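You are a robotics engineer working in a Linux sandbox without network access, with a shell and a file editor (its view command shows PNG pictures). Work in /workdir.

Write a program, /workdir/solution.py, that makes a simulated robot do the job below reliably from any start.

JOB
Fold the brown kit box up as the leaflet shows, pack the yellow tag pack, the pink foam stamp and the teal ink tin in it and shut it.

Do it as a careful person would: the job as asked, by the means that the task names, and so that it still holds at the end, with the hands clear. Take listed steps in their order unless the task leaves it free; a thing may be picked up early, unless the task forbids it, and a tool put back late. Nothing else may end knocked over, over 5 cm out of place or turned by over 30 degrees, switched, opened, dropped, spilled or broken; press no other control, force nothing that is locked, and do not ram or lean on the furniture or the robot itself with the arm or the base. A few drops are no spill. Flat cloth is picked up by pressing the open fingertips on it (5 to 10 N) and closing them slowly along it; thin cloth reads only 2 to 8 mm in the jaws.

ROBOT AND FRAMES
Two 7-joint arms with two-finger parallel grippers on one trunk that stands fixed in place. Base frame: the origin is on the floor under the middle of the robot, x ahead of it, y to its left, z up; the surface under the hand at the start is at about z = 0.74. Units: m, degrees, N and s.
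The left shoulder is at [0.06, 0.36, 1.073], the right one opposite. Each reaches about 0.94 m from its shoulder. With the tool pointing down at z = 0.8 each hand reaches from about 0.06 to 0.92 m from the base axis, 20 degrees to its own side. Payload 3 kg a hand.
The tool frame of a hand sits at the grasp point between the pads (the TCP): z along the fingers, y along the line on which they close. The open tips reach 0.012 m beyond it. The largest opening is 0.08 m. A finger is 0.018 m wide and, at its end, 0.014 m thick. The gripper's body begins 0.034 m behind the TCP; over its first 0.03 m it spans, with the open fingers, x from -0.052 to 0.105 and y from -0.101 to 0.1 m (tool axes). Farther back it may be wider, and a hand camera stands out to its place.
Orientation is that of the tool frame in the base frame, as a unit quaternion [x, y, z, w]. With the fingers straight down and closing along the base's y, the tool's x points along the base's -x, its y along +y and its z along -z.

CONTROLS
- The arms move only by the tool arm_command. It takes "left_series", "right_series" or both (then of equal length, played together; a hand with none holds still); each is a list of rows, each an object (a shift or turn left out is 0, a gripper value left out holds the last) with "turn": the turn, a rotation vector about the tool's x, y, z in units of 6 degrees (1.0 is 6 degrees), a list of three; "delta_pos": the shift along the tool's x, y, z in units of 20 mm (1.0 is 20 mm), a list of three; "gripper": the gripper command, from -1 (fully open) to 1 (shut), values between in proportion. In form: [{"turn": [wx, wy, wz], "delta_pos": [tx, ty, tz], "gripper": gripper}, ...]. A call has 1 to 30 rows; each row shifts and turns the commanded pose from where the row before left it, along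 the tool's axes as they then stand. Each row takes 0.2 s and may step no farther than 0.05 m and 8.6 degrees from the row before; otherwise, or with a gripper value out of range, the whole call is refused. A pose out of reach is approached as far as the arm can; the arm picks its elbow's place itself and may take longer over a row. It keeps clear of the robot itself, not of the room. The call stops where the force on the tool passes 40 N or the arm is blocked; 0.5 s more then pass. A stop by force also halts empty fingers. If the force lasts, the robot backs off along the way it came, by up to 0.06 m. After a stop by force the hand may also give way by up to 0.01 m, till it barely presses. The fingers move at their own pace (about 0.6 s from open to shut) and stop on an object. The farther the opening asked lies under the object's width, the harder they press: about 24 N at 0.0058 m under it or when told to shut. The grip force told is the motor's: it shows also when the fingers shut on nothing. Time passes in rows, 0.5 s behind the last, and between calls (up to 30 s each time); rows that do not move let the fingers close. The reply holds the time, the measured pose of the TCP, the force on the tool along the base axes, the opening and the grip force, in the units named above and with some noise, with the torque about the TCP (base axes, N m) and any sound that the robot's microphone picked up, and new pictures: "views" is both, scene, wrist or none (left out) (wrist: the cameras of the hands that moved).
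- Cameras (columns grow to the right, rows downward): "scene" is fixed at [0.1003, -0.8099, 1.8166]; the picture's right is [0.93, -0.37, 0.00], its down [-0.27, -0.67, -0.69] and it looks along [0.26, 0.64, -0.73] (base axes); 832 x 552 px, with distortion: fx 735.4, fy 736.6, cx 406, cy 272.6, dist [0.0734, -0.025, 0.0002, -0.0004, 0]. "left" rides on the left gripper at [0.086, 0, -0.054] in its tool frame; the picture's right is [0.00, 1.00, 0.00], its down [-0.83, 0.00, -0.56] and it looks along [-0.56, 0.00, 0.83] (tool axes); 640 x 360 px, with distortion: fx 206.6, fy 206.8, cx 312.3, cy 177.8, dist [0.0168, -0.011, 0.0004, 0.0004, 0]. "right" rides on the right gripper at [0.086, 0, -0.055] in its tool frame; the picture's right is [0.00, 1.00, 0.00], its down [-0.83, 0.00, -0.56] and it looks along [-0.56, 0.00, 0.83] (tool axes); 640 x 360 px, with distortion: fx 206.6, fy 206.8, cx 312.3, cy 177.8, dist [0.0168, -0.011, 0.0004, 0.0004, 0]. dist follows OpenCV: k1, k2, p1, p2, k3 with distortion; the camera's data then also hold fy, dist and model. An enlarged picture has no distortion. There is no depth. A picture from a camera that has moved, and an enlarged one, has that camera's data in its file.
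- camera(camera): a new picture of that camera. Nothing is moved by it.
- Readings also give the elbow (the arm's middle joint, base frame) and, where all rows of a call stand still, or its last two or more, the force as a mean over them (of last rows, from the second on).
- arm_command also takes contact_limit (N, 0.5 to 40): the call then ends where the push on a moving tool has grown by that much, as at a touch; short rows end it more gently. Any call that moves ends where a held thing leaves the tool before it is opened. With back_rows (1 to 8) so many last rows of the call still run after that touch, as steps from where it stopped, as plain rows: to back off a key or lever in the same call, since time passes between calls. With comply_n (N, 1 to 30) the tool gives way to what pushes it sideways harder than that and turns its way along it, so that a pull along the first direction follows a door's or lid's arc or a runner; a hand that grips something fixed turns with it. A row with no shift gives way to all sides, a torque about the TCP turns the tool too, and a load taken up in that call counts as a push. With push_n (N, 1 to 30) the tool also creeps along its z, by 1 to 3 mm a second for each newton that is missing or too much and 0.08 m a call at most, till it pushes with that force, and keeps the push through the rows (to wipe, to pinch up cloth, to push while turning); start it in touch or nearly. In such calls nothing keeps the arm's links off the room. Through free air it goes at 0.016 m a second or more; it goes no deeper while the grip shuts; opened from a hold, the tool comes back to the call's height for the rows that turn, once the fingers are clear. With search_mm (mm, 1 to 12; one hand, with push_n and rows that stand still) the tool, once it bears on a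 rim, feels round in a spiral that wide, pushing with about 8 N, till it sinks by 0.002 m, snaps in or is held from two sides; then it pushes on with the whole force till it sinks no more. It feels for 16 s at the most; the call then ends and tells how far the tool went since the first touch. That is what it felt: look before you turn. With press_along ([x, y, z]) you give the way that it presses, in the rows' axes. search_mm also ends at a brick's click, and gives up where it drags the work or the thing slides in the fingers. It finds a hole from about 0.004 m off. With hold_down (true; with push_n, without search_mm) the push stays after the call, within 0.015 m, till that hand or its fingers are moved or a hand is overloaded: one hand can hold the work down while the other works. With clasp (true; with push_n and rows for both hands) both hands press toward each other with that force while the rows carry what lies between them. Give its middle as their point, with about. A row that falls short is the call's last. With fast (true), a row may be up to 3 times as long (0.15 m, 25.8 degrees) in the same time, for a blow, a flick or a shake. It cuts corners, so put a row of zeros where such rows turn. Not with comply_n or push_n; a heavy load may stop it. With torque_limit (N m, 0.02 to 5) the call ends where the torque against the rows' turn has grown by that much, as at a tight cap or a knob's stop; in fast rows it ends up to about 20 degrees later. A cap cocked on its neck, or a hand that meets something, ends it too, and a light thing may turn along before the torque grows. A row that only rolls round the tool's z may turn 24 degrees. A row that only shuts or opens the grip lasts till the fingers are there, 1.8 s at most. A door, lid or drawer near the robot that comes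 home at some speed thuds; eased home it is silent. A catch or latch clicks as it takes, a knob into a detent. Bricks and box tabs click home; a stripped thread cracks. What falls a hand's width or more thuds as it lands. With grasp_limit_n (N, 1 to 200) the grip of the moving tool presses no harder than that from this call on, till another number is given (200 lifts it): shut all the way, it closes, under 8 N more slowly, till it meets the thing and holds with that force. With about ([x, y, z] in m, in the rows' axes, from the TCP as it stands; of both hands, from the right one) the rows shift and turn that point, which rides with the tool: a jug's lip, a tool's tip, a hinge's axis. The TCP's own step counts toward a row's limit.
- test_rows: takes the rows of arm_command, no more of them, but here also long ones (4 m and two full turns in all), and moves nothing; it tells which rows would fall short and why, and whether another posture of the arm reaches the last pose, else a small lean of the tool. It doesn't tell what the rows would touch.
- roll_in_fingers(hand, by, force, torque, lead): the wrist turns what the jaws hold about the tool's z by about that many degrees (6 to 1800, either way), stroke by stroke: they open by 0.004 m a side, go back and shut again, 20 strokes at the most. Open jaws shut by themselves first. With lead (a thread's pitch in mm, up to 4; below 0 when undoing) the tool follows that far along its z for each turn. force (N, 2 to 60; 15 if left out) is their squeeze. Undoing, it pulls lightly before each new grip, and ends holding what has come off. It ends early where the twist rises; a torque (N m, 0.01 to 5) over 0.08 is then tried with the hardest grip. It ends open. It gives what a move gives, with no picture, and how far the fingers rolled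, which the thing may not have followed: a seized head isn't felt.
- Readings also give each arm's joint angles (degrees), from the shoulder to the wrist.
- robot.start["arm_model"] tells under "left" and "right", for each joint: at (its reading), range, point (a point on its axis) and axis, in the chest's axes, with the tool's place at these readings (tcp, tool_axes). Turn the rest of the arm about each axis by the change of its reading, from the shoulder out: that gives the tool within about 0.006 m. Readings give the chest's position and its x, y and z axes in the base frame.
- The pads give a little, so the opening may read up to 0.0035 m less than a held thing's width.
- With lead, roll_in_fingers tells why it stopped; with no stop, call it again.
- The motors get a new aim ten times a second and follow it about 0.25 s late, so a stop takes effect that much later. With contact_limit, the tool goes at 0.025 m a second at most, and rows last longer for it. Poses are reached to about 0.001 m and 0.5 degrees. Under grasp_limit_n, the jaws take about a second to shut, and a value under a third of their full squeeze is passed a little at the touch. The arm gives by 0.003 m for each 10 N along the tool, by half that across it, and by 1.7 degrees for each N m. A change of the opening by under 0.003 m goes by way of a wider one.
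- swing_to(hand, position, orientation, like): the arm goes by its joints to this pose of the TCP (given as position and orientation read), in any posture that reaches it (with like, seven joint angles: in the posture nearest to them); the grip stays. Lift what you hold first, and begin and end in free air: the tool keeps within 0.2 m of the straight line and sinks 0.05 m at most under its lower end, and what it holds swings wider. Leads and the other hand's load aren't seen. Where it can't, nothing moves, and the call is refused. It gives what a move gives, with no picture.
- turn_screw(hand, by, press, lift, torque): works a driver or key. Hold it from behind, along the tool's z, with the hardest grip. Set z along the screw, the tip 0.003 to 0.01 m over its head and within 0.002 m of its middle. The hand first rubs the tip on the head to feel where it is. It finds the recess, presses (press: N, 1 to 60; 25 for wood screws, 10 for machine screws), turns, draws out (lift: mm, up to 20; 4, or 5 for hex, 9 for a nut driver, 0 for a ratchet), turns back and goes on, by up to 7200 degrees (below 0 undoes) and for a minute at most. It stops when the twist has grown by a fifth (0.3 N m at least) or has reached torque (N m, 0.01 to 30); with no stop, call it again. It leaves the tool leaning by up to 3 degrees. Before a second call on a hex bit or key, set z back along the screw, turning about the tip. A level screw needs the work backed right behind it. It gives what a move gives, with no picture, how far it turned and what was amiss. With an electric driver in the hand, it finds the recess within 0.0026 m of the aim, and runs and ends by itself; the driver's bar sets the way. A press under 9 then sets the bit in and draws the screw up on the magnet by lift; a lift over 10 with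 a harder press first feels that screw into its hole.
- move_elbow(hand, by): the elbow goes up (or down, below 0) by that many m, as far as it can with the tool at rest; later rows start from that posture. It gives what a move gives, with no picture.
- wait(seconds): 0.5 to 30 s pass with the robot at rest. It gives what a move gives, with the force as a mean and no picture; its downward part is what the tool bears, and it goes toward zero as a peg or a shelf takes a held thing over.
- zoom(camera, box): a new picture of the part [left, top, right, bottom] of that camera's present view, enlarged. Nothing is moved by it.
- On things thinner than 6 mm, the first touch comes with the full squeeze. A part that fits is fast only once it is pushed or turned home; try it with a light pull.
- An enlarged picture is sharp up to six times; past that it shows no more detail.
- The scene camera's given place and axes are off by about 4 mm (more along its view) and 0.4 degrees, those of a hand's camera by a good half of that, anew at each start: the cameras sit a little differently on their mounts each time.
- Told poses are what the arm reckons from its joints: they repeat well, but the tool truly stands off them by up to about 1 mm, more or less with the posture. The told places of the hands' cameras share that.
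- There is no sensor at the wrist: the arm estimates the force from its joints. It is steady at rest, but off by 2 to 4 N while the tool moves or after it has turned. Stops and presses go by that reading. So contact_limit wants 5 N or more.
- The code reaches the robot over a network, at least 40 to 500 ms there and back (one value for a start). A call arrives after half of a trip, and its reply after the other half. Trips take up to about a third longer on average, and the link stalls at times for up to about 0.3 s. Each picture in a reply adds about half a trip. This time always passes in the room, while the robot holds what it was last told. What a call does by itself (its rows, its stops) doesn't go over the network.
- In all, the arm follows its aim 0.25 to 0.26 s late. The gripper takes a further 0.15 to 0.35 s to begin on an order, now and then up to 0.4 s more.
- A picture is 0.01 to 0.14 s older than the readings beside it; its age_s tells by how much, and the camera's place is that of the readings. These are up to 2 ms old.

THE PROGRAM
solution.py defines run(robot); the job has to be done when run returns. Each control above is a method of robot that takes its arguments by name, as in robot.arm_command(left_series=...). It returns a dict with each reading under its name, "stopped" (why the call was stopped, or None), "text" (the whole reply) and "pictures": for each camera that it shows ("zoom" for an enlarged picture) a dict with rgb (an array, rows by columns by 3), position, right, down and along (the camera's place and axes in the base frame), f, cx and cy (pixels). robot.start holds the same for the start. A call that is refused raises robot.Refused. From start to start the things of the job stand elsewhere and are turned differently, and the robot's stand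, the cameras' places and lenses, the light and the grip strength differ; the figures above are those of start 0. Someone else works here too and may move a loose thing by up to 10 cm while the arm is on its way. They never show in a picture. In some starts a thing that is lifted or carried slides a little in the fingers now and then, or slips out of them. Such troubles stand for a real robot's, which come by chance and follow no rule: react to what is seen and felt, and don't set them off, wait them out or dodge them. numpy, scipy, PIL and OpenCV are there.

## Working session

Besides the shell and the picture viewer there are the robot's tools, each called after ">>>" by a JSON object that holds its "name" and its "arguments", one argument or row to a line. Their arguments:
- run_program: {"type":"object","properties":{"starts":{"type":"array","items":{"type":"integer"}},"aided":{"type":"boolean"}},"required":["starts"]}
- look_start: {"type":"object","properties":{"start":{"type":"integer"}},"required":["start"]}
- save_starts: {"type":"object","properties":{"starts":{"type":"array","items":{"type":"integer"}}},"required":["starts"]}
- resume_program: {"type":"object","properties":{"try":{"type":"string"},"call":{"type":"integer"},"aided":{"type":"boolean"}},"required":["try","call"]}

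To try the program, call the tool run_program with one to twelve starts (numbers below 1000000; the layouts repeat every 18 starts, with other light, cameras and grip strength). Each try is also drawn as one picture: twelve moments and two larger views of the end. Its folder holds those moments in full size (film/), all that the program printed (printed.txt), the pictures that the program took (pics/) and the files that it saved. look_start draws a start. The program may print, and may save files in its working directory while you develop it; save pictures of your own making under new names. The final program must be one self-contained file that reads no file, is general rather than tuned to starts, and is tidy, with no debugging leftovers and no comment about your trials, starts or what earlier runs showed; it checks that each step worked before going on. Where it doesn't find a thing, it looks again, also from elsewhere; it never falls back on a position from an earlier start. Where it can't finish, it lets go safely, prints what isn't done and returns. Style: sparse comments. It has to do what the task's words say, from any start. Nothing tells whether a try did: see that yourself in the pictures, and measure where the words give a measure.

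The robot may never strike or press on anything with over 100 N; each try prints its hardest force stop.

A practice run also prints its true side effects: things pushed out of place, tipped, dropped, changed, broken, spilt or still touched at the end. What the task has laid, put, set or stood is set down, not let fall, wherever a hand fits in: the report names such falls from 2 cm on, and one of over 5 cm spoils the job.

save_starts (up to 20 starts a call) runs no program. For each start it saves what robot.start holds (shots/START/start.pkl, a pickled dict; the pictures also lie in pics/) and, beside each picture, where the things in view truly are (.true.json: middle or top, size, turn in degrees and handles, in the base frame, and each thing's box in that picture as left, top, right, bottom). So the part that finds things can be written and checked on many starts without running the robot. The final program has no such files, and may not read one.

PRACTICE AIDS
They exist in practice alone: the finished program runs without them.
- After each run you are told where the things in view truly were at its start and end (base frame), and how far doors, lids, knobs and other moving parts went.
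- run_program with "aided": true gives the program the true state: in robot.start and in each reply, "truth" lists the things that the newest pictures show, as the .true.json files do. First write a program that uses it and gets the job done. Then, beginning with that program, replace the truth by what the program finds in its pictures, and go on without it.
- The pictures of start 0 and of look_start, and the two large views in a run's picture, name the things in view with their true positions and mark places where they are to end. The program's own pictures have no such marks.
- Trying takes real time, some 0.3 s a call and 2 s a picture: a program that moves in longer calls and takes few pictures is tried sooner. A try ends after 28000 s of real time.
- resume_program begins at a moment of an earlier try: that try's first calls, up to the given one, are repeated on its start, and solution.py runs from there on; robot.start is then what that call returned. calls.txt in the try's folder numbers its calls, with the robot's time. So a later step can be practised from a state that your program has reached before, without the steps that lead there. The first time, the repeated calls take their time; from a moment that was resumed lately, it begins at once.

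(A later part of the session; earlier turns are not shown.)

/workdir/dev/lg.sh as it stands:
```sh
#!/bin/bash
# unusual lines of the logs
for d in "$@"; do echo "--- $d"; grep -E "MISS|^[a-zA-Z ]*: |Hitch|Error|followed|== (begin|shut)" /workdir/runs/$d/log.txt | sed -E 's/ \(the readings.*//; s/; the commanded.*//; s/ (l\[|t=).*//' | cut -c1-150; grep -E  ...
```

>>> {"name": "run_program", "arguments": {
  "starts": [5,10,16,3,9,17],
  "aided": true
}}

```text
start 5: the program ran to its end; ended at 605 s after 365 calls; force stops 0; side effects: none; picture: runs/057_start5/film.png
truly, at the start (base frame, m): brown kit box middle [0.581, -0.086, 0.747], turned -174.0 degrees; yellow tag pack middle [0.633, 0.232, 0.755], turned 80.0 degrees; brown kit box inside top [0.581, -0.088, 0.749], turned -174.0 degrees; pink foam stamp middle [0.498, 0.208, 0.756], turned 28.0 degrees; teal ink tin middle [0.476, 0.356, 0.754], turned -83.0 degrees; brown kit box back wall middle [0.592, -0.194, 0.747], turned to -0.0 degrees (shut 90.0, open 0.0); brown kit box right side middle [0.463, -0.098, 0.747], turned to 0.0 degrees (shut 90.0, open 0.0); brown kit box right back ear middle [0.475, -0.205, 0.747], turned to 0.0 degrees (shut 90.0, open 0.0); black work board middle [0.673, -0.098, 0.743], turned -84.0 degrees; brown kit box left side middle [0.698, -0.073, 0.747], turned to 0.0 degrees (shut 90.0, open 0.0); brown kit box left back ear middle [0.709, -0.18, 0.747], turned to 0.0 degrees (shut 90.0, open 0.0); brown kit box front wall middle [0.569, 0.022, 0.747], turned to -0.0 degrees (shut 90.0, open 0.0); brown kit box lid middle [0.603, -0.296, 0.747], turned to 0.0 degrees (shut 90.0, open 0.0); brown kit box right front ear middle [0.452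, 0.009, 0.747], turned to -0.0 degrees (shut 90.0, open 0.0); brown kit box right lid wing middle [0.497, -0.311, 0.747], turned to 0.0 degrees (shut 90.0, open 0.0); brown kit box wall top middle [0.566, 0.051, 0.747], turned to -0.0 degrees (shut 90.0, open 0.0)
truly, at the end (base frame, m): brown kit box middle [0.55, -0.079, 0.747], turned -177.0 degrees; yellow tag pack middle [0.633, 0.231, 0.755], turned 80.0 degrees; brown kit box inside top [0.55, -0.081, 0.749], turned -177.0 degrees; pink foam stamp middle [0.499, 0.208, 0.756], turned 28.0 degrees; teal ink tin middle [0.476, 0.357, 0.754], turned -83.0 degrees; brown kit box lid flap middle [0.56, -0.273, 0.917], turned to 94.7 degrees (shut 90.0, open 0.0); brown kit box lid middle [0.559, -0.246, 0.844], turned to 11.1 degrees (shut 90.0, open 0.0); brown kit box right lid wing middle [0.46, -0.24, 0.857], turned to 56.0 degrees (shut 90.0, open 0.0); brown kit box back wall middle [0.555, -0.181, 0.765], turned to 41.9 degrees (shut 90.0, open 0.0); brown kit box right back ear middle [0.492, -0.161, 0.774], turned to 90.1 degrees (shut 90.0, open 0.0); brown kit box right side middle [0.459, -0.084, 0.774], turned to 90.3 degrees (shut 90.0, open 0.0); brown kit box inner wall middle [0.546, -0.005, 0.775], turned to 96.9 degrees (shut 90.0, open 0.0); black work board middle [0.673, -0.098, 0.743], turned -84.0 degrees; leaflet middle [0.844, -0.08, 0.879], turned -84.0 degrees
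truly, parts that move: brown kit box back wall turns from 90 (shut) to 0 (open) degrees: -0 at the start, -3.5 to 90.5 on the way, 41.9 at the end; brown kit box right side turns from 90 (shut) to 0 (open) degrees: 0 at the start, -4.6 to 147.7 on the way, 90.3 at the end; brown kit box right back ear turns from 90 (shut) to 0 (open) degrees: 0 at the start, -31 to 155.6 on the way, 90.1 at the end; brown kit box left side turns from 90 (shut) to 0 (open) degrees: 0 at the start, 0 to 146.7 on the way, 90.2 at the end; brown kit box left back ear turns from 90 (shut) to 0 (open) degrees: 0 at the start, -27.9 to 161.2 on the way, 93.1 at the end; brown kit box front wall turns from 90 (shut) to 0 (open) degrees: -0 at the start, -0 to 90.6 on the way, 89.5 at the end; brown kit box lid turns from 90 (shut) to 0 (open) degrees: 0 at the start, -3.1 to 26.9 on the way, 11.1 at the end; brown kit box right front ear turns from 90 (shut) to 0 (open) degrees: -0 at the start, -31.1 to 148.1 on the way, 89.6 at the end
END Giving up: the yellow tag pack is not in the box. Not done: packing, shutting the lid. pack> call 365 Ls=90 Rs=90 Lfe=90 Rfe=90 Fw=90 Wt=82 Iw=97 Lbe=93 Rbe=90 Bw=42 Lid=11 Lw=52 Rw=56 Fl=95 box=[0.55, -0.079] yaw=-177.0

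start 10: the program ran to its end; ended at 594 s after 339 calls; force stops 0; side effects: none; picture: runs/057_start10/film.png
truly, at the start (base frame, m): brown kit box middle [0.601, -0.076, 0.747], turned -173.0 degrees; yellow tag pack middle [0.641, 0.295, 0.755], turned -25.0 degrees; brown kit box inside top [0.601, -0.077, 0.749], turned -173.0 degrees; pink foam stamp middle [0.406, 0.207, 0.756], turned 73.0 degrees; teal ink tin middle [0.45, 0.321, 0.756], turned -88.0 degrees; brown kit box back wall middle [0.615, -0.183, 0.747], turned to -0.0 degrees (shut 90.0, open 0.0); black work board middle [0.693, -0.086, 0.743], turned -83.0 degrees; brown kit box left back ear middle [0.732, -0.167, 0.747], turned to 0.0 degrees (shut 90.0, open 0.0); brown kit box left side middle [0.718, -0.061, 0.747], turned to 0.0 degrees (shut 90.0, open 0.0); leaflet middle [0.864, -0.064, 0.879], turned -83.0 degrees; brown kit box right back ear middle [0.498, -0.198, 0.747], turned to 0.0 degrees (shut 90.0, open 0.0); brown kit box lid middle [0.628, -0.285, 0.747], turned to 0.0 degrees (shut 90.0, open 0.0); brown kit box right side middle [0.484, -0.091, 0.747], turned to 0.0 degrees (shut 90.0, open 0.0); brown kit box front wall middle [0.587, 0.032, 0.747], turned to -0.0 degrees (shut 90.0, open 0.0); brown kit box left lid wing middle [0.735, -0.275, 0.747], turned to 0.0 degrees (shut 90.0, open 0.0); brown kit box left front ear middle [0.704, 0.046, 0.747], turned to -0.0 degrees (shut 90.0, open 0.0)
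truly, at the end (base frame, m): brown kit box middle [0.56, -0.078, 0.747], turned -177.0 degrees; yellow tag pack middle [0.641, 0.295, 0.755], turned -25.0 degrees; pink foam stamp middle [0.407, 0.207, 0.756], turned 73.0 degrees; teal ink tin middle [0.45, 0.321, 0.756], turned -88.0 degrees; brown kit box lid flap middle [0.569, -0.272, 0.918], turned to 93.5 degrees (shut 90.0, open 0.0); brown kit box lid middle [0.568, -0.244, 0.844], turned to 11.1 degrees (shut 90.0, open 0.0); brown kit box right lid wing middle [0.468, -0.237, 0.857], turned to 55.0 degrees (shut 90.0, open 0.0); brown kit box back wall middle [0.565, -0.179, 0.765], turned to 42.1 degrees (shut 90.0, open 0.0); brown kit box right back ear middle [0.502, -0.158, 0.774], turned to 92.1 degrees (shut 90.0, open 0.0); brown kit box wall top middle [0.557, 0.001, 0.801], turned to 83.5 degrees (shut 90.0, open 0.0); brown kit box front wall middle [0.557, 0.004, 0.774], turned to 89.5 degrees (shut 90.0, open 0.0); brown kit box right side middle [0.469, -0.082, 0.774], turned to 90.1 degrees (shut 90.0, open 0.0); brown kit box inner wall middle [0.557, -0.003, 0.775], turned to 95.6 degrees (shut 90.0, open 0.0); black work board middle [0.694, -0.086, 0.743], turned -83.0 degrees; leaflet middle [0.864, -0.064, 0.879], turned -83.0 degrees
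truly, parts that move: brown kit box back wall turns from 90 (shut) to 0 (open) degrees: -0 at the start, -5.4 to 90.5 on the way, 42.1 at the end; brown kit box left back ear turns from 90 (shut) to 0 (open) degrees: 0 at the start, -26.5 to 159.1 on the way, 91.8 at the end; brown kit box left side turns from 90 (shut) to 0 (open) degrees: 0 at the start, 0 to 145.9 on the way, 90.1 at the end; brown kit box right back ear turns from 90 (shut) to 0 (open) degrees: 0 at the start, -28.5 to 158.8 on the way, 92.1 at the end; brown kit box lid turns from 90 (shut) to 0 (open) degrees: 0 at the start, -3.3 to 26.8 on the way, 11.1 at the end; brown kit box right side turns from 90 (shut) to 0 (open) degrees: 0 at the start, -4.8 to 147.1 on the way, 90.1 at the end; brown kit box front wall turns from 90 (shut) to 0 (open) degrees: -0 at the start, -0 to 90.6 on the way, 89.5 at the end; brown kit box left lid wing turns from 90 (shut) to 0 (open) degrees: 0 at the start, 0 to 92.9 on the way, 52 at the end
END Giving up: the yellow tag pack is not in the box. Not done: packing, shutting the lid. pack> call 339 Ls=90 Rs=90 Lfe=90 Rfe=90 Fw=90 Wt=84 Iw=96 Lbe=92 Rbe=92 Bw=42 Lid=11 Lw=52 Rw=55 Fl=94 box=[0.56, -0.078] yaw=-177.0

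start 16: the program ran to its end; ended at 109 s after 88 calls; force stops 0; side effects: none; picture: runs/057_start16/film.png
truly, at the start (base frame, m): brown kit box middle [0.727, -0.003, 0.747], turned 175.0 degrees; yellow tag pack middle [0.752, 0.246, 0.755], turned 129.0 degrees; brown kit box inside top [0.727, -0.005, 0.749], turned 175.0 degrees; pink foam stamp middle [0.803, 0.447, 0.754], turned -89.0 degrees; teal ink tin middle [0.703, 0.45, 0.754], turned 126.0 degrees; brown kit box right side middle [0.609, 0.007, 0.747], turned to 0.0 degrees (shut 90.0, open 0.0); brown kit box right back ear middle [0.6, -0.1, 0.747], turned to 0.0 degrees (shut 90.0, open 0.0); brown kit box back wall middle [0.717, -0.111, 0.747], turned to -0.0 degrees (shut 90.0, open 0.0); brown kit box right front ear middle [0.619, 0.114, 0.747], turned to -0.0 degrees (shut 90.0, open 0.0); brown kit box right lid wing middle [0.6, -0.207, 0.747], turned to 0.0 degrees (shut 90.0, open 0.0); brown kit box front wall middle [0.737, 0.104, 0.747], turned to -0.0 degrees (shut 90.0, open 0.0); brown kit box lid middle [0.708, -0.214, 0.747], turned to 0.0 degrees (shut 90.0, open 0.0); black work board middle [0.815, -0.033, 0.743], turned -95.0 degrees; brown kit box wall top middle [0.74, 0.134, 0.747], turned to -0.0 degrees (shut 90.0, open 0.0); brown kit box left side middle [0.845, -0.014, 0.747], turned to 0.0 degrees (shut 90.0, open 0.0); brown kit box left back ear middle [0.835, -0.121, 0.747], turned to 0.0 degrees (shut 90.0, open 0.0)
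truly, at the end (base frame, m): brown kit box middle [0.727, -0.003, 0.747], turned 175.0 degrees; yellow tag pack middle [0.753, 0.245, 0.755], turned 129.0 degrees; brown kit box inside top [0.727, -0.005, 0.749], turned 175.0 degrees; pink foam stamp middle [0.803, 0.447, 0.754], turned -89.0 degrees; teal ink tin middle [0.703, 0.45, 0.754], turned 126.0 degrees; brown kit box lid middle [0.708, -0.214, 0.747], turned to 0.0 degrees (shut 90.0, open 0.0); brown kit box back wall middle [0.717, -0.111, 0.747], turned to -0.0 degrees (shut 90.0, open 0.0); brown kit box right lid wing middle [0.6, -0.207, 0.747], turned to 0.0 degrees (shut 90.0, open 0.0); brown kit box lid flap middle [0.699, -0.312, 0.747], turned to 0.0 degrees (shut 90.0, open 0.0); brown kit box left lid wing middle [0.814, -0.227, 0.747], turned to 0.0 degrees (shut 90.0, open 0.0); brown kit box right back ear middle [0.6, -0.1, 0.747], turned to 0.0 degrees (shut 90.0, open 0.0); brown kit box left back ear middle [0.835, -0.121, 0.747], turned to 0.0 degrees (shut 90.0, open 0.0); black work board middle [0.815, -0.033, 0.743], turned -95.0 degrees; brown kit box right side middle [0.609, 0.007, 0.747], turned to -0.0 degrees (shut 90.0, open 0.0); brown kit box right front ear middle [0.619, 0.114, 0.747], turned to -0.0 degrees (shut 90.0, open 0.0); brown kit box left side middle [0.845, -0.014, 0.747], turned to -0.0 degrees (shut 90.0, open 0.0)
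truly, parts that move: brown kit box right side turns from 90 (shut) to 0 (open) degrees: 0 at the start, 0 to 0 on the way, -0 at the end; brown kit box right back ear turns from 90 (shut) to 0 (open) degrees: 0 at the start, 0 to 0 on the way, 0 at the end; brown kit box back wall turns from 90 (shut) to 0 (open) degrees: -0 at the start, -0 to -0 on the way, -0 at the end; brown kit box right front ear turns from 90 (shut) to 0 (open) degrees: -0 at the start, -0 to -0 on the way, -0 at the end; brown kit box right lid wing turns from 90 (shut) to 0 (open) degrees: 0 at the start, 0 to 0 on the way, 0 at the end; brown kit box front wall turns from 90 (shut) to 0 (open) degrees: -0 at the start, -0 to -0 on the way, -0 at the end; brown kit box lid turns from 90 (shut) to 0 (open) degrees: 0 at the start, 0 to 0 on the way, 0 at the end; brown kit box wall top turns from 90 (shut) to 0 (open) degrees: -0 at the start, -0 to -0 on the way, 0 at the end
END Giving up: the yellow tag pack lies in the way. Not done: making room, sides up, front ear park> call 88 Ls=-0 Rs=-0 Lfe=-0 Rfe=-0 Fw=-0 Wt=0 Iw=0 Lbe=0 Rbe=0 Bw=-0 Lid=0 Lw=0 Rw=0 Fl=0 box=[0.727, -0.003] yaw=175.0

start 3: the program ran to its end; ended at 530 s after 337 calls; force stops 0; side effects: none; picture: runs/057_start3/film.png
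truly, at the start (base frame, m): brown kit box middle [0.609, -0.034, 0.747], turned -177.0 degrees; yellow tag pack middle [0.66, 0.283, 0.755], turned 99.0 degrees; brown kit box inside top [0.609, -0.035, 0.749], turned -177.0 degrees; pink foam stamp middle [0.553, 0.217, 0.756], turned -99.0 degrees; teal ink tin middle [0.542, 0.294, 0.756], turned -83.0 degrees; brown kit box right side middle [0.491, -0.039, 0.747], turned to 0.0 degrees (shut 90.0, open 0.0); brown kit box right front ear middle [0.486, 0.068, 0.747], turned to -0.0 degrees (shut 90.0, open 0.0); brown kit box right back ear middle [0.496, -0.147, 0.747], turned to 0.0 degrees (shut 90.0, open 0.0); brown kit box inner wall middle [0.601, 0.134, 0.747], turned to -0.0 degrees (shut 90.0, open 0.0); brown kit box wall top middle [0.602, 0.104, 0.747], turned to -0.0 degrees (shut 90.0, open 0.0); brown kit box front wall middle [0.604, 0.074, 0.747], turned to -0.0 degrees (shut 90.0, open 0.0); brown kit box back wall middle [0.614, -0.142, 0.747], turned to -0.0 degrees (shut 90.0, open 0.0); brown kit box right lid wing middle [0.512, -0.253, 0.747], turned to 0.0 degrees (shut 90.0, open 0.0); brown kit box left front ear middle [0.722, 0.079, 0.747], turned to -0.0 degrees (shut 90.0, open 0.0); brown kit box lid middle [0.619, -0.245, 0.747], turned to 0.0 degrees (shut 90.0, open 0.0); black work board middle [0.7, -0.051, 0.743], turned -87.0 degrees
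truly, at the end (base frame, m): brown kit box middle [0.561, -0.075, 0.747], turned -176.0 degrees; yellow tag pack middle [0.659, 0.284, 0.755], turned 99.0 degrees; pink foam stamp middle [0.553, 0.217, 0.756], turned -99.0 degrees; teal ink tin middle [0.542, 0.294, 0.756], turned -83.0 degrees; brown kit box lid flap middle [0.573, -0.271, 0.918], turned to 91.0 degrees (shut 90.0, open 0.0); brown kit box lid middle [0.571, -0.242, 0.844], turned to 10.9 degrees (shut 90.0, open 0.0); brown kit box back wall middle [0.567, -0.176, 0.765], turned to 41.8 degrees (shut 90.0, open 0.0); brown kit box front wall middle [0.556, 0.007, 0.774], turned to 89.5 degrees (shut 90.0, open 0.0); black work board middle [0.7, -0.051, 0.743], turned -87.0 degrees
truly, parts that move: brown kit box right side turns from 90 (shut) to 0 (open) degrees: 0 at the start, -4.8 to 148.4 on the way, 90.3 at the end; brown kit box right front ear turns from 90 (shut) to 0 (open) degrees: -0 at the start, -34.4 to 147.9 on the way, 89.6 at the end; brown kit box right back ear turns from 90 (shut) to 0 (open) degrees: 0 at the start, -34.3 to 158.2 on the way, 91.3 at the end; brown kit box inner wall turns from 90 (shut) to 0 (open) degrees: -0 at the start, -0 to 113.9 on the way, 97.6 at the end; brown kit box wall top turns from 90 (shut) to 0 (open) degrees: -0 at the start, -0.1 to 97.6 on the way, 81.6 at the end; brown kit box front wall turns from 90 (shut) to 0 (open) degrees: -0 at the start, -0 to 90.6 on the way, 89.5 at the end; brown kit box back wall turns from 90 (shut) to 0 (open) degrees: -0 at the start, -5.5 to 90.5 on the way, 41.8 at the end; brown kit box right lid wing turns from 90 (shut) to 0 (open) degrees: 0 at the start, -7.6 to 99.6 on the way, 55.9 at the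 end
END Giving up: the yellow tag pack is not in the box. Not done: packing, shutting the lid. pack> call 337 Ls=90 Rs=90 Lfe=90 Rfe=90 Fw=90 Wt=82 Iw=98 Lbe=92 Rbe=91 Bw=42 Lid=11 Lw=51 Rw=56 Fl=91 box=[0.561, -0.075] yaw=-176.0

start 9: the program ran to its end; ended at 227 s after 113 calls; force stops 0; side effects: none; picture: runs/057_start9/film.png
truly, at the start (base frame, m): brown kit box middle [0.653, -0.051, 0.747], turned 178.0 degrees; yellow tag pack middle [0.557, 0.329, 0.755], turned -135.0 degrees; brown kit box inside top [0.653, -0.052, 0.749], turned 178.0 degrees; pink foam stamp middle [0.613, 0.202, 0.756], turned 104.0 degrees; teal ink tin middle [0.711, 0.185, 0.756], turned -89.0 degrees; brown kit box back wall middle [0.65, -0.159, 0.747], turned to -0.0 degrees (shut 90.0, open 0.0); brown kit box right back ear middle [0.532, -0.154, 0.747], turned to 0.0 degrees (shut 90.0, open 0.0); brown kit box right side middle [0.535, -0.047, 0.747], turned to 0.0 degrees (shut 90.0, open 0.0); black work board middle [0.742, -0.075, 0.743], turned -92.0 degrees; brown kit box lid middle [0.646, -0.262, 0.747], turned to 0.0 degrees (shut 90.0, open 0.0); brown kit box left back ear middle [0.768, -0.162, 0.747], turned to 0.0 degrees (shut 90.0, open 0.0); brown kit box right lid wing middle [0.539, -0.262, 0.747], turned to 0.0 degrees (shut 90.0, open 0.0); brown kit box left side middle [0.771, -0.054, 0.747], turned to 0.0 degrees (shut 90.0, open 0.0); brown kit box front wall middle [0.656, 0.058, 0.747], turned to -0.0 degrees (shut 90.0, open 0.0); brown kit box right front ear middle [0.538, 0.061, 0.747], turned to -0.0 degrees (shut 90.0, open 0.0); brown kit box wall top middle [0.657, 0.088, 0.747], turned to -0.0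 degrees (shut 90.0, open 0.0)
truly, at the end (base frame, m): brown kit box middle [0.575, -0.052, 0.747], turned -179.0 degrees; yellow tag pack middle [0.558, 0.329, 0.755], turned -135.0 degrees; brown kit box inside top [0.575, -0.053, 0.749], turned -179.0 degrees; pink foam stamp middle [0.613, 0.202, 0.756], turned 104.0 degrees; teal ink tin middle [0.712, 0.218, 0.756], turned -101.0 degrees; brown kit box lid middle [0.577, -0.263, 0.747], turned to 0.0 degrees (shut 90.0, open 0.0); brown kit box front wall middle [0.574, 0.057, 0.748], turned to 0.2 degrees (shut 90.0, open 0.0); brown kit box right front ear middle [0.469, 0.051, 0.774], turned to -28.4 degrees (shut 90.0, open 0.0); brown kit box wall top middle [0.574, 0.087, 0.748], turned to -0.1 degrees (shut 90.0, open 0.0); brown kit box inner wall middle [0.573, 0.116, 0.748], turned to 0.1 degrees (shut 90.0, open 0.0); brown kit box left front ear middle [0.672, 0.057, 0.773], turned to -5.9 degrees (shut 90.0, open 0.0); brown kit box back wall middle [0.576, -0.16, 0.747], turned to -0.0 degrees (shut 90.0, open 0.0); brown kit box right lid wing middle [0.47, -0.267, 0.747], turned to 0.0 degrees (shut 90.0, open 0.0); brown kit box right back ear middle [0.471, -0.157, 0.774], turned to -28.3 degrees (shut 90.0, open 0.0); brown kit box right side middle [0.484, -0.052, 0.774], turned to 91.3 degrees (shut 90.0, open 0.0); brown kit box left back ear middle [0.674, -0.158, 0.773], turned to -5.9 degrees (shut 90.0, open 0.0)
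truly, parts that move: brown kit box back wall turns from 90 (shut) to 0 (open) degrees: -0 at the start, -0.3 to 0.1 on the way, -0 at the end; brown kit box right back ear turns from 90 (shut) to 0 (open) degrees: 0 at the start, -52.7 to 0.8 on the way, -28.3 at the end; brown kit box right side turns from 90 (shut) to 0 (open) degrees: 0 at the start, -9 to 153 on the way, 91.3 at the end; brown kit box lid turns from 90 (shut) to 0 (open) degrees: 0 at the start, 0 to 0 on the way, 0 at the end; brown kit box left back ear turns from 90 (shut) to 0 (open) degrees: 0 at the start, -18.5 to 0 on the way, -5.9 at the end; brown kit box right lid wing turns from 90 (shut) to 0 (open) degrees: 0 at the start, 0 to 0 on the way, 0 at the end; brown kit box left side turns from 90 (shut) to 0 (open) degrees: 0 at the start, 0 to 143 on the way, 82.9 at the end; brown kit box front wall turns from 90 (shut) to 0 (open) degrees: -0 at the start, -0.1 to 0.5 on the way, 0.2 at the end
END Giving up: near side did not stay up. Not done: sides up, front ears in, front wall up and near side> call 113 Ls=83 Rs=91 Lfe=-6 Rfe=-28 Fw=0 Wt=-0 Iw=0 Lbe=-6 Rbe=-28 Bw=-0 Lid=0 Lw=-0 Rw=0 Fl=0 box=[0.575, -0.052] yaw=-179.0

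start 17: the program ran to its end; ended at 169 s after 76 calls; force stops 0; side effects: none; picture: runs/057_start17/film.png
truly, at the start (base frame, m): brown kit box middle [0.57, -0.037, 0.747], turned 179.0 degrees; yellow tag pack middle [0.658, 0.339, 0.755], turned 58.0 degrees; brown kit box inside top [0.57, -0.039, 0.749], turned 179.0 degrees; pink foam stamp middle [0.559, 0.211, 0.756], turned 84.0 degrees; teal ink tin middle [0.681, 0.226, 0.756], turned 119.0 degrees; leaflet middle [0.831, -0.062, 0.879], turned -91.0 degrees; brown kit box left back ear middle [0.686, -0.146, 0.747], turned to 0.0 degrees (shut 90.0, open 0.0); brown kit box left lid wing middle [0.675, -0.253, 0.747], turned to 0.0 degrees (shut 90.0, open 0.0); brown kit box back wall middle [0.568, -0.146, 0.747], turned to -0.0 degrees (shut 90.0, open 0.0); brown kit box lid middle [0.567, -0.249, 0.747], turned to 0.0 degrees (shut 90.0, open 0.0); black work board middle [0.659, -0.06, 0.743], turned -91.0 degrees; brown kit box left side middle [0.688, -0.039, 0.747], turned to 0.0 degrees (shut 90.0, open 0.0); brown kit box lid flap middle [0.566, -0.347, 0.747], turned to 0.0 degrees (shut 90.0, open 0.0); brown kit box right lid wing middle [0.46, -0.251, 0.747], turned to 0.0 degrees (shut 90.0, open 0.0); brown kit box right back ear middle [0.45, -0.143, 0.747], turned to 0.0 degrees (shut 90.0, open 0.0); brown kit box inner wall middle [0.572, 0.13, 0.747], turned to -0.0 degrees (shut 90.0, open 0.0)
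truly, at the end (base frame, m): brown kit box middle [0.492, -0.038, 0.747], turned -179.0 degrees; yellow tag pack middle [0.659, 0.339, 0.755], turned 58.0 degrees; brown kit box inside top [0.492, -0.04, 0.749], turned -179.0 degrees; pink foam stamp middle [0.559, 0.211, 0.756], turned 84.0 degrees; teal ink tin middle [0.681, 0.226, 0.756], turned 119.0 degrees; brown kit box left front ear middle [0.59, 0.071, 0.773], turned to -10.2 degrees (shut 90.0, open 0.0); brown kit box lid middle [0.496, -0.249, 0.747], turned to 0.0 degrees (shut 90.0, open 0.0); brown kit box front wall middle [0.49, 0.07, 0.748], turned to 0.0 degrees (shut 90.0, open 0.0); brown kit box wall top middle [0.49, 0.1, 0.748], turned to -0.0 degrees (shut 90.0, open 0.0); brown kit box left back ear middle [0.593, -0.143, 0.773], turned to -10.2 degrees (shut 90.0, open 0.0); brown kit box inner wall middle [0.489, 0.129, 0.748], turned to 0.1 degrees (shut 90.0, open 0.0); brown kit box left lid wing middle [0.603, -0.251, 0.747], turned to 0.0 degrees (shut 90.0, open 0.0); brown kit box left side middle [0.586, -0.036, 0.774], turned to 84.2 degrees (shut 90.0, open 0.0); brown kit box back wall middle [0.494, -0.146, 0.747], turned to -0.0 degrees (shut 90.0, open 0.0); brown kit box right front ear middle [0.385, 0.063, 0.775], turned to -30.7 degrees (shut 90.0, open 0.0); brown kit box lid flap middle [0.498, -0.348, 0.747], turned to 0.0 degrees (shut 90.0, open 0.0)
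truly, parts that move: brown kit box left back ear turns from 90 (shut) to 0 (open) degrees: 0 at the start, -25.8 to 0 on the way, -10.2 at the end; brown kit box left lid wing turns from 90 (shut) to 0 (open) degrees: 0 at the start, 0 to 0 on the way, 0 at the end; brown kit box back wall turns from 90 (shut) to 0 (open) degrees: -0 at the start, -0.1 to 0.1 on the way, -0 at the end; brown kit box lid turns from 90 (shut) to 0 (open) degrees: 0 at the start, 0 to 0 on the way, 0 at the end; brown kit box left side turns from 90 (shut) to 0 (open) degrees: 0 at the start, 0 to 145.6 on the way, 84.2 at the end; brown kit box lid flap turns from 90 (shut) to 0 (open) degrees: 0 at the start, 0 to 0 on the way, 0 at the end; brown kit box right lid wing turns from 90 (shut) to 0 (open) degrees: 0 at the start, 0 to 0 on the way, 0 at the end; brown kit box right back ear turns from 90 (shut) to 0 (open) degrees: 0 at the start, -56.6 to 1.7 on the way, -30.7 at the end
END Giving up: near side did not stay up. Not done: sides up, front ears in, front wall up and near side> call 76 Ls=84 Rs=92 Lfe=-10 Rfe=-31 Fw=0 Wt=-0 Iw=0 Lbe=-10 Rbe=-31 Bw=-0 Lid=0 Lw=0 Rw=0 Fl=0 box=[0.492, -0.038] yaw=-179.0
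```

```bash
cd /workdir/dev; ./lg.sh 057_start5 057_start10 057_start16 057_start3 057_start9 057_start17 2>&1 | cut -c1-220 | head -150
```

```text
--- 057_start5
6 == begin sup0.88 err-1.8,1.6,0.0 
pack: stopped in row 5 (left hand): the force on the tool changed by as much as was asked
pack: stopped in row 5 (left hand): the force on the tool changed by as much as was asked
pack: stopped in row 5 (left hand): the force on the tool changed by as much as was asked
pack: stopped in row 5 (left hand): the force on the tool changed by as much as was asked
pack: stopped in row 5 (left hand): the force on the tool changed by as much as was asked
pack: stopped in row 5 (left hand): the force on the tool changed by as much as was asked
Giving up: the yellow tag pack is not in the box. Not done: packing, shutting the lid.
near side x2; pack  x6; sup0.69 sup0.71 
--- 057_start10
6 == begin sup0.88 err-0.8,1.2,0.1 
pack: stopped in row 5 (left hand): the force on the tool changed by as much as was asked
pack: stopped in row 5 (left hand): the force on the tool changed by as much as was asked
pack: stopped in row 5 (left hand): the force on the tool changed by as much as was asked
pack: stopped in row 5 (left hand): the force on the tool changed by as much as was asked
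pack: stopped in row 5 (left hand): the force on the tool changed by as much as was asked
pack: stopped in row 5 (left hand): the force on the tool changed by as much as was asked
Giving up: the yellow tag pack is not in the box. Not done: packing, shutting the lid.
pack  x6; sup0.61 sup0.66 
--- 057_start16
6 == begin sup0.88 err-0.6,0.7,-0.2 
park: stopped in row 5 (left hand): the force on the tool changed by as much as was asked
park: stopped in row 5 (left hand): the force on the tool changed by as much as was asked
park: stopped in row 5 (left hand): the force on the tool changed by as much as was asked
park: stopped in row 5 (left hand): the force on the tool changed by as much as was asked
park: stopped in row 5 (left hand): the force on the tool changed by as much as was asked
Giving up: the yellow tag pack lies in the way. Not done: making room, sides up, front ears in, front wall up and latched, back ears in, wings and fla
park  x5; sup0.88 sup0.90 
--- 057_start3
6 == begin sup0.91 err0.7,0.1,0.1 
pack: stopped in row 5 (left hand): the force on the tool changed by as much as was asked
pack: stopped in row 5 (left hand): the force on the tool changed by as much as was asked
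pack: stopped in row 5 (left hand): the force on the tool changed by as much as was asked
pack: stopped in row 5 (left hand): the force on the tool changed by as much as was asked
pack: stopped in row 5 (left hand): the force on the tool changed by as much as was asked
pack: stopped in row 5 (left hand): the force on the tool changed by as much as was asked
Giving up: the yellow tag pack is not in the box. Not done: packing, shutting the lid.
pack  x6; sup0.59 sup0.66 
--- 057_start9
6 == begin sup0.89 err-0.6,0.8,-0.0 
MISS 57 left [4.  0.5 7.5] [ 4.  0. 10.]
Giving up: near side did not stay up. Not done: sides up, front ears in, front wall up and latched, back ears in, wings and flap up, back wall up, pac
near side x4; sup0.72 sup0.72 
--- 057_start17
6 == begin sup0.89 err0.0,0.4,-0.0 
Giving up: near side did not stay up. Not done: sides up, front ears in, front wall up and latched, back ears in, wings and flap up, back wall up, pac
near side x4; sup0.71 sup0.73 
```

```bash
cd /workdir/dev; wc -l *.py; cat a_base.py b_card.py
```

```text
   213 a_base.py
    50 aid.py
     8 all.py
   107 arm.py
    35 b_card.py
   437 c_steps.py
    14 calls.py
   183 d_pack.py
   213 e_job.py
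    17 eyes_fake.py
    24 eyes_true.py
   346 f_eyes.py
   105 fake.py
     9 fb.py
    11 ib.py
   154 lib0.py
    24 m.py
    79 pk.py
    65 plan.py
     9 pv.py
    55 rec.py
    21 recs.py
    30 rect.py
    26 rp.py
    12 sb.py
    33 scan.py
    14 sheet.py
   273 st.py
   274 st_ok_shut.py
     9 t.py
     7 tx.py
    19 var.py
    29 vb.py
     7 views.py
    48 vlib.py
  2960 total
"""Fold the kit box, pack the three items and shut it.

Most poses are given in the box frame: origin under the middle of the box's base, on the work board;
X toward the far side, Y toward the front wall, Z up. Lengths in m, angles in degrees.
"""
from collections import namedtuple
from contextlib import suppress
from itertools import product

import cv2
import numpy as np
from scipy.optimize import least_squares
from scipy.spatial.transform import Rotation
from scipy.stats import theilslopes

HANDS = ("left", "right")
SIDE = {"left": 1, "right": -1}
EX, EY, EZ = np.eye(3)
BOARD_Z = 0.746
TIP = 0.0123                                # fingertips beyond the TCP
FINGER, HALF_FINGER = 0.0137, 0.0085        # a fingertip's thickness and half width
OPEN = 0.08
LEFT_SHOULDER = np.array([0.06, 0.36, 1.073])
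SWIVEL = {"left": 0, "right": 36}           # the right elbow stands out, so that the forearms clear each other


class Hitch(Exception):
    """A step did not go as meant."""


# ---------------------------------------------------------------- poses

Pose = namedtuple("Pose", "tip R width")    # tip: the middle between the fingertips


def rot(axis, deg):
    return cv2.Rodrigues(np.asarray(axis, float) * np.radians(deg))[0]


def sincos(deg):
    return np.sin(np.radians(deg)), np.cos(np.radians(deg))


def heading(R):
    return np.degrees(np.arctan2(R[1, 0], R[0, 0]))


def arc(start, end, step=7):
    return np.linspace(start, end, int(abs(end - start) / step) + 2)[1:]


def facing(azimuth, lean=0):
    """Fingers down, the camera toward the azimuth, the hand leaning to the camera's side."""
    return rot(EZ, azimuth) @ rot(EY, lean) @ np.diag([1.0, -1.0, -1.0])


def outward(hand, lean, roll=0, twist=0):
    """Closing along X and leaning away from the other hand."""
    return rot(EZ, twist) @ rot(EY, roll) @ facing(90 * SIDE[hand], lean)


def touch(point, R, width=None, spot=(0, 0, 0)):
    """The pose that puts a spot of the fingers (tool axes, from the tips' middle) on a point."""
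    return Pose(np.array(point, float) - R @ np.array(spot, float), R, width)


def moved(pose, dx=0.0, dy=0.0, dz=0.0, width=None):
    return Pose(pose.tip + (dx, dy, dz), pose.R, pose.width if width is None else width)


def above(pose, dz):
    return moved(pose, dz=dz)


# ---------------------------------------------------------------- arms

class Rig:
    """Moves the hands through poses of the box frame."""

    def __init__(self, robot):
        self.robot, self.reply = robot, robot.start
        self.origin, self.axes = np.array([0.6, 0, BOARD_Z]), np.eye(3)     # the middle of the work space, till the box is found
        self.aim = {hand: self.tcp(hand) for hand in HANDS}
        self.heard = ""

    def call(self, name, **args):
        try:
            reply = getattr(self.robot, name)(**args)
        except self.robot.Refused as refusal:
            raise Hitch(f"{name} was refused: {refusal}") from refusal
        self.reply = {**self.reply, **reply}
        self.heard += "".join(line for line in reply["text"].splitlines() if line.startswith("heard"))
        return reply

    def tcp(self, hand):
        return np.array(self.reply[hand + "_position"]), Rotation.from_quat(self.reply[hand + "_orientation"]).as_matrix()

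    def width(self, hand):
        return self.reply[hand + "_width"]

    def force(self, hand):
        return self.axes.T @ self.reply[hand + "_force"]

    def to_box(self, p, R):
        return Pose(self.axes.T @ (p + TIP * R[:, 2] - self.origin), self.axes.T @ R, None)

    def to_base(self, pose):
        R = self.axes @ pose.R
        return self.origin + self.axes @ pose.tip - TIP * R[:, 2], R

    def aimed(self, hand):
        return self.to_box(*self.aim[hand])

    def measured(self, hand):
        return self.to_box(*self.tcp(hand))

    def rows(self, ways, step, turn):
        """Rows that take the hands through their ways in step with each other."""
        rows, at = {hand: [] for hand in ways}, dict(self.aim)
        for i in range(max(map(len, ways.values()))):
            legs = {}
            for hand, way in ways.items():
                pose = way[min(i, len(way) - 1)]
                p, R = self.to_base(pose)
                legs[hand] = (p - at[hand][0], Rotation.from_matrix(at[hand][1].T @ R).as_rotvec(degrees=True), pose.width)
            count = max(max(np.linalg.norm(shift) / step, np.linalg.norm(spin) / turn) for shift, spin, _ in legs.values())
            count = max(1, int(np.ceil(count - 1e-6)))
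            for hand, (shift, spin, width) in legs.items():
                p, R = at[hand]
                for _ in range(count):
                    row = {"delta_pos": (R.T @ shift / count / 0.02).tolist(), "turn": (spin / count / 6).tolist()}
                    if width is not None:
                        row["gripper"] = float(np.clip(1 - 2 * width / OPEN, -1, 1))
                    rows[hand].append(row)
                    R = R @ Rotation.from_rotvec(spin / count, degrees=True).as_matrix()
                at[hand] = (p + shift, R)
        return rows, at

    def go(self, left=None, right=None, step=0.04, turn=8.0, hold=0, **options):
        """Each hand follows its pose or list of poses; then it rests for `hold` rows."""
        ways = {hand: way if isinstance(way, list) else [way] for hand, way in zip(HANDS, (left, right)) if way is not None}
        rows, end = self.rows(ways, step, turn)
        series = {hand + "_series": way + [{"delta_pos": [0, 0, 0]}] * hold for hand, way in rows.items()}
        for first in range(0, len(next(iter(series.values()))), 30):
            reply = self.call("arm_command", **{name: way[first:first + 30] for name, way in series.items()}, **options)
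            short = [line for line in reply["text"].splitlines() if "short by" in line]
            if reply["stopped"] or short:
                self.aim.update({hand: self.tcp(hand) for hand in (HANDS if reply["stopped"] else ways)})
                raise Hitch(reply["stopped"] or short[0])
        self.aim = end
        for hand in ways:  #D
            if np.linalg.norm(self.tcp(hand)[0] - end[hand][0]) > 0.0025 + 0.0005 * np.linalg.norm(self.force(hand)):  #D
                print("MISS", getattr(self.robot, "i", 0), hand, ((self.measured(hand).tip - self.aimed(hand).tip) * 1000).round(1), self.force(hand).round())  #D

    def wait(self, seconds):
        self.call("wait", seconds=seconds)

    def ease(self, hand):
        """Stop pressing, gently."""
        if np.linalg.norm(self.force(hand)) > 6:
            self.go(step=0.003, **{hand: self.measured(hand)})

    def release(self, hand, width):
        self.ease(hand)
        self.go(hold=2, grasp_limit_n=200, **{hand: moved(self.aimed(hand), width=width)})

    def chain(self, hand, joints):
        """The TCP, the tool's axes and the elbow's outward swivel at these joint angles (chest axes)."""
        model = self.robot.start["arm_model"][hand]
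        R, t, points = np.eye(3), np.zeros(3), []
        for point, axis, change in zip(np.array(model["point"]), model["axis"], np.subtract(joints, model["at"])):
            points.append(R @ point + t)
            turn = rot(axis, change)
            R, t = R @ turn, R @ (point - turn @ point) + t
        reach, elbow = points[4] - points[0], points[3] - points[0]
        across = np.cross(EZ, reach)
        swivel = np.arctan2(SIDE[hand] * elbow @ across, elbow @ np.cross(reach / np.linalg.norm(reach), across))
        return R @ model["tcp"] + t, R @ np.array(model["tool_axes"]).T, np.degrees(swivel)

    def swivel(self, hand):
        return self.chain(hand, self.reply[hand + "_joint angles"])[2]

    def swing(self, hand, pose):
        """Go to the pose by the joints, into an untwisted posture with the elbow on its usual side; the hand must be well clear."""
        now, swivel, (p, R) = np.array(self.reply[hand + "_joint angles"]), SWIVEL[hand] / 2, self.to_base(pose)
        target = p + self.chain(hand, now)[0] - self.tcp(hand)[0]
        low, high = np.array(self.robot.start["arm_model"][hand]["range"]).T

        def error(joints):
            p2, R2, swivel2 = self.chain(hand, joints)
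            return np.r_[5 * (p2 - target), Rotation.from_matrix(R2.T @ R).as_rotvec(), np.radians(swivel2 - swivel)]
        guess = np.clip([30 - swivel, 10 + swivel / 2, 1.5 * swivel, now[3], -0.7 * swivel, now[5], now[6]], low + 1, high - 1)
        like = least_squares(error, guess, bounds=(low, high), max_nfev=40).x
        reply = self.call("swing_to", hand=hand, position=p.tolist(), orientation=Rotation.from_matrix(R).as_quat().tolist(), like=like.tolist())
        if reply["stopped"]:
            self.aim = {h: self.tcp(h) for h in HANDS}
            raise Hitch(reply["stopped"])
        self.aim[hand] = p, R

    def settle(self, hand, clear=False):
        """In free air: draw the reckoned aim toward the reading, since rows are relative, and set the elbow."""
        (p, R), (p2, R2) = self.aim[hand], self.tcp(hand)
        weight = 1 if np.linalg.norm(p2 - p) > 0.002 else 0.5
        self.aim[hand] = p + weight * (p2 - p), Rotation.from_matrix([R, R2]).mean([1 - weight, weight]).as_matrix()
        swivel = SWIVEL[hand]
        twisted = abs(self.reply[hand + "_joint angles"][2] - 1.5 * swivel) > 70
        if clear and (twisted or self.swivel(hand) < swivel - 24):
            with suppress(Hitch):
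                self.swing(hand, self.aimed(hand))
        now = self.swivel(hand)
        if abs(now - swivel) > 6 and (abs(now) > 12 or swivel * now > 0):
            self.call("move_elbow", hand=hand, by=float(0.3 * (sincos(swivel)[1] - sincos(now)[1]) + 0.02 * (swivel == 0)), **({"deg": swivel + 8 * np.sign(now) * (swivel == 0)} if getattr(self.robot, "fake", 0) is True else {}))
            print("elbow", hand, round(now), round(self.swivel(hand)), np.round(self.reply[hand + "_joint angles"][:3]))  #D


# ---------------------------------------------------------------- the box

HALF = 0.0015                               # half the card's thickness; the creases lie at this height
SIDE_X, SIDE_LENGTH, EAR_Y = 0.0914, 0.0535, 0.078
FRONT_Y, FRONT_HALF, FRONT_CHAIN = 0.0818, 0.089, 0.1147
BACK_Y, WALL, LID = -0.0815, 0.053, 0.153
WING_X, WING, FLAP_Y, FLAP = 0.0874, 0.0453, -0.2875, 0.0475

Panel = namedtuple("Panel", "parent outward crease outline")


def panel(parent, outward, crease, half, flip=None):
    """Outlines are in mm: of a paired panel, to be flipped; else the +X half of a symmetric one."""
    half = np.array(half) / 1000
    return Panel(parent, outward, crease, np.r_[half, half[::-1] * (-1, 1)] if flip is None else half * flip)


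PANELS = {"base": panel(None, EY, 0, [(91.4, -81.5), (91.4, 81.8)]),
          "front wall": panel("base", EY, FRONT_Y, [(91.4, 81.8), (93.3, 86), (93.3, 134.8)]),
          "wall top": panel("front wall", EY, 0.1348, [(88.5, 134.8), (88.3, 141.4)]),
          "inner wall": panel("wall top", EY, 0.1414, [(88.3, 141.4), (86.3, 193.2), (68, 193.2), (66, 196.2), (35, 196.2), (33, 193.2)]),
          "back wall": panel("base", -EY, -BACK_Y, [(91.8, -134.6), (91.8, -81.5)]),
          "lid": panel("back wall", -EY, 0.1346, [(87.4, -287.5), (87.4, -134.6)]),
          "flap": panel("lid", -EY, -FLAP_Y, [(70.4, -334.4), (82.4, -291), (82, -287.5)])}
for _end, _x in (("far", 1), ("near", -1)):
    PANELS[f"{_end} side"] = panel("base", _x * EX, SIDE_X, [(91.4, -78), (145, -78), (145, 78), (91.4, 78)], (_x, 1))
    PANELS[f"{_end} wing"] = panel("lid", _x * EX, WING_X, [(87.4, -283), (132.7, -266), (132.7, -192), (123.5, -174), (115, -160),
                                                            (105, -150), (96.5, -144.5), (87.4, -142.5)], (_x, 1))
    for _ear, _y in (("front", 1), ("back", -1)):
        PANELS[f"{_end} {_ear} ear"] = panel(f"{_end} side", _y * EY, EAR_Y, [(95.5, 78), (143, 78), (143, 119), (133, 139), (95.5, 139)], (_x, _y))
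HINGES = list(PANELS)[1:]
LATCHED = {"far side": 90, "near side": 90, "far front ear": 90, "near front ear": 90, "front wall": 90, "wall top": 83, "inner wall": 96}
SHUT = {"back wall": 90, "lid": 91, "far wing": 88, "near wing": 88, "flap": 90}
```

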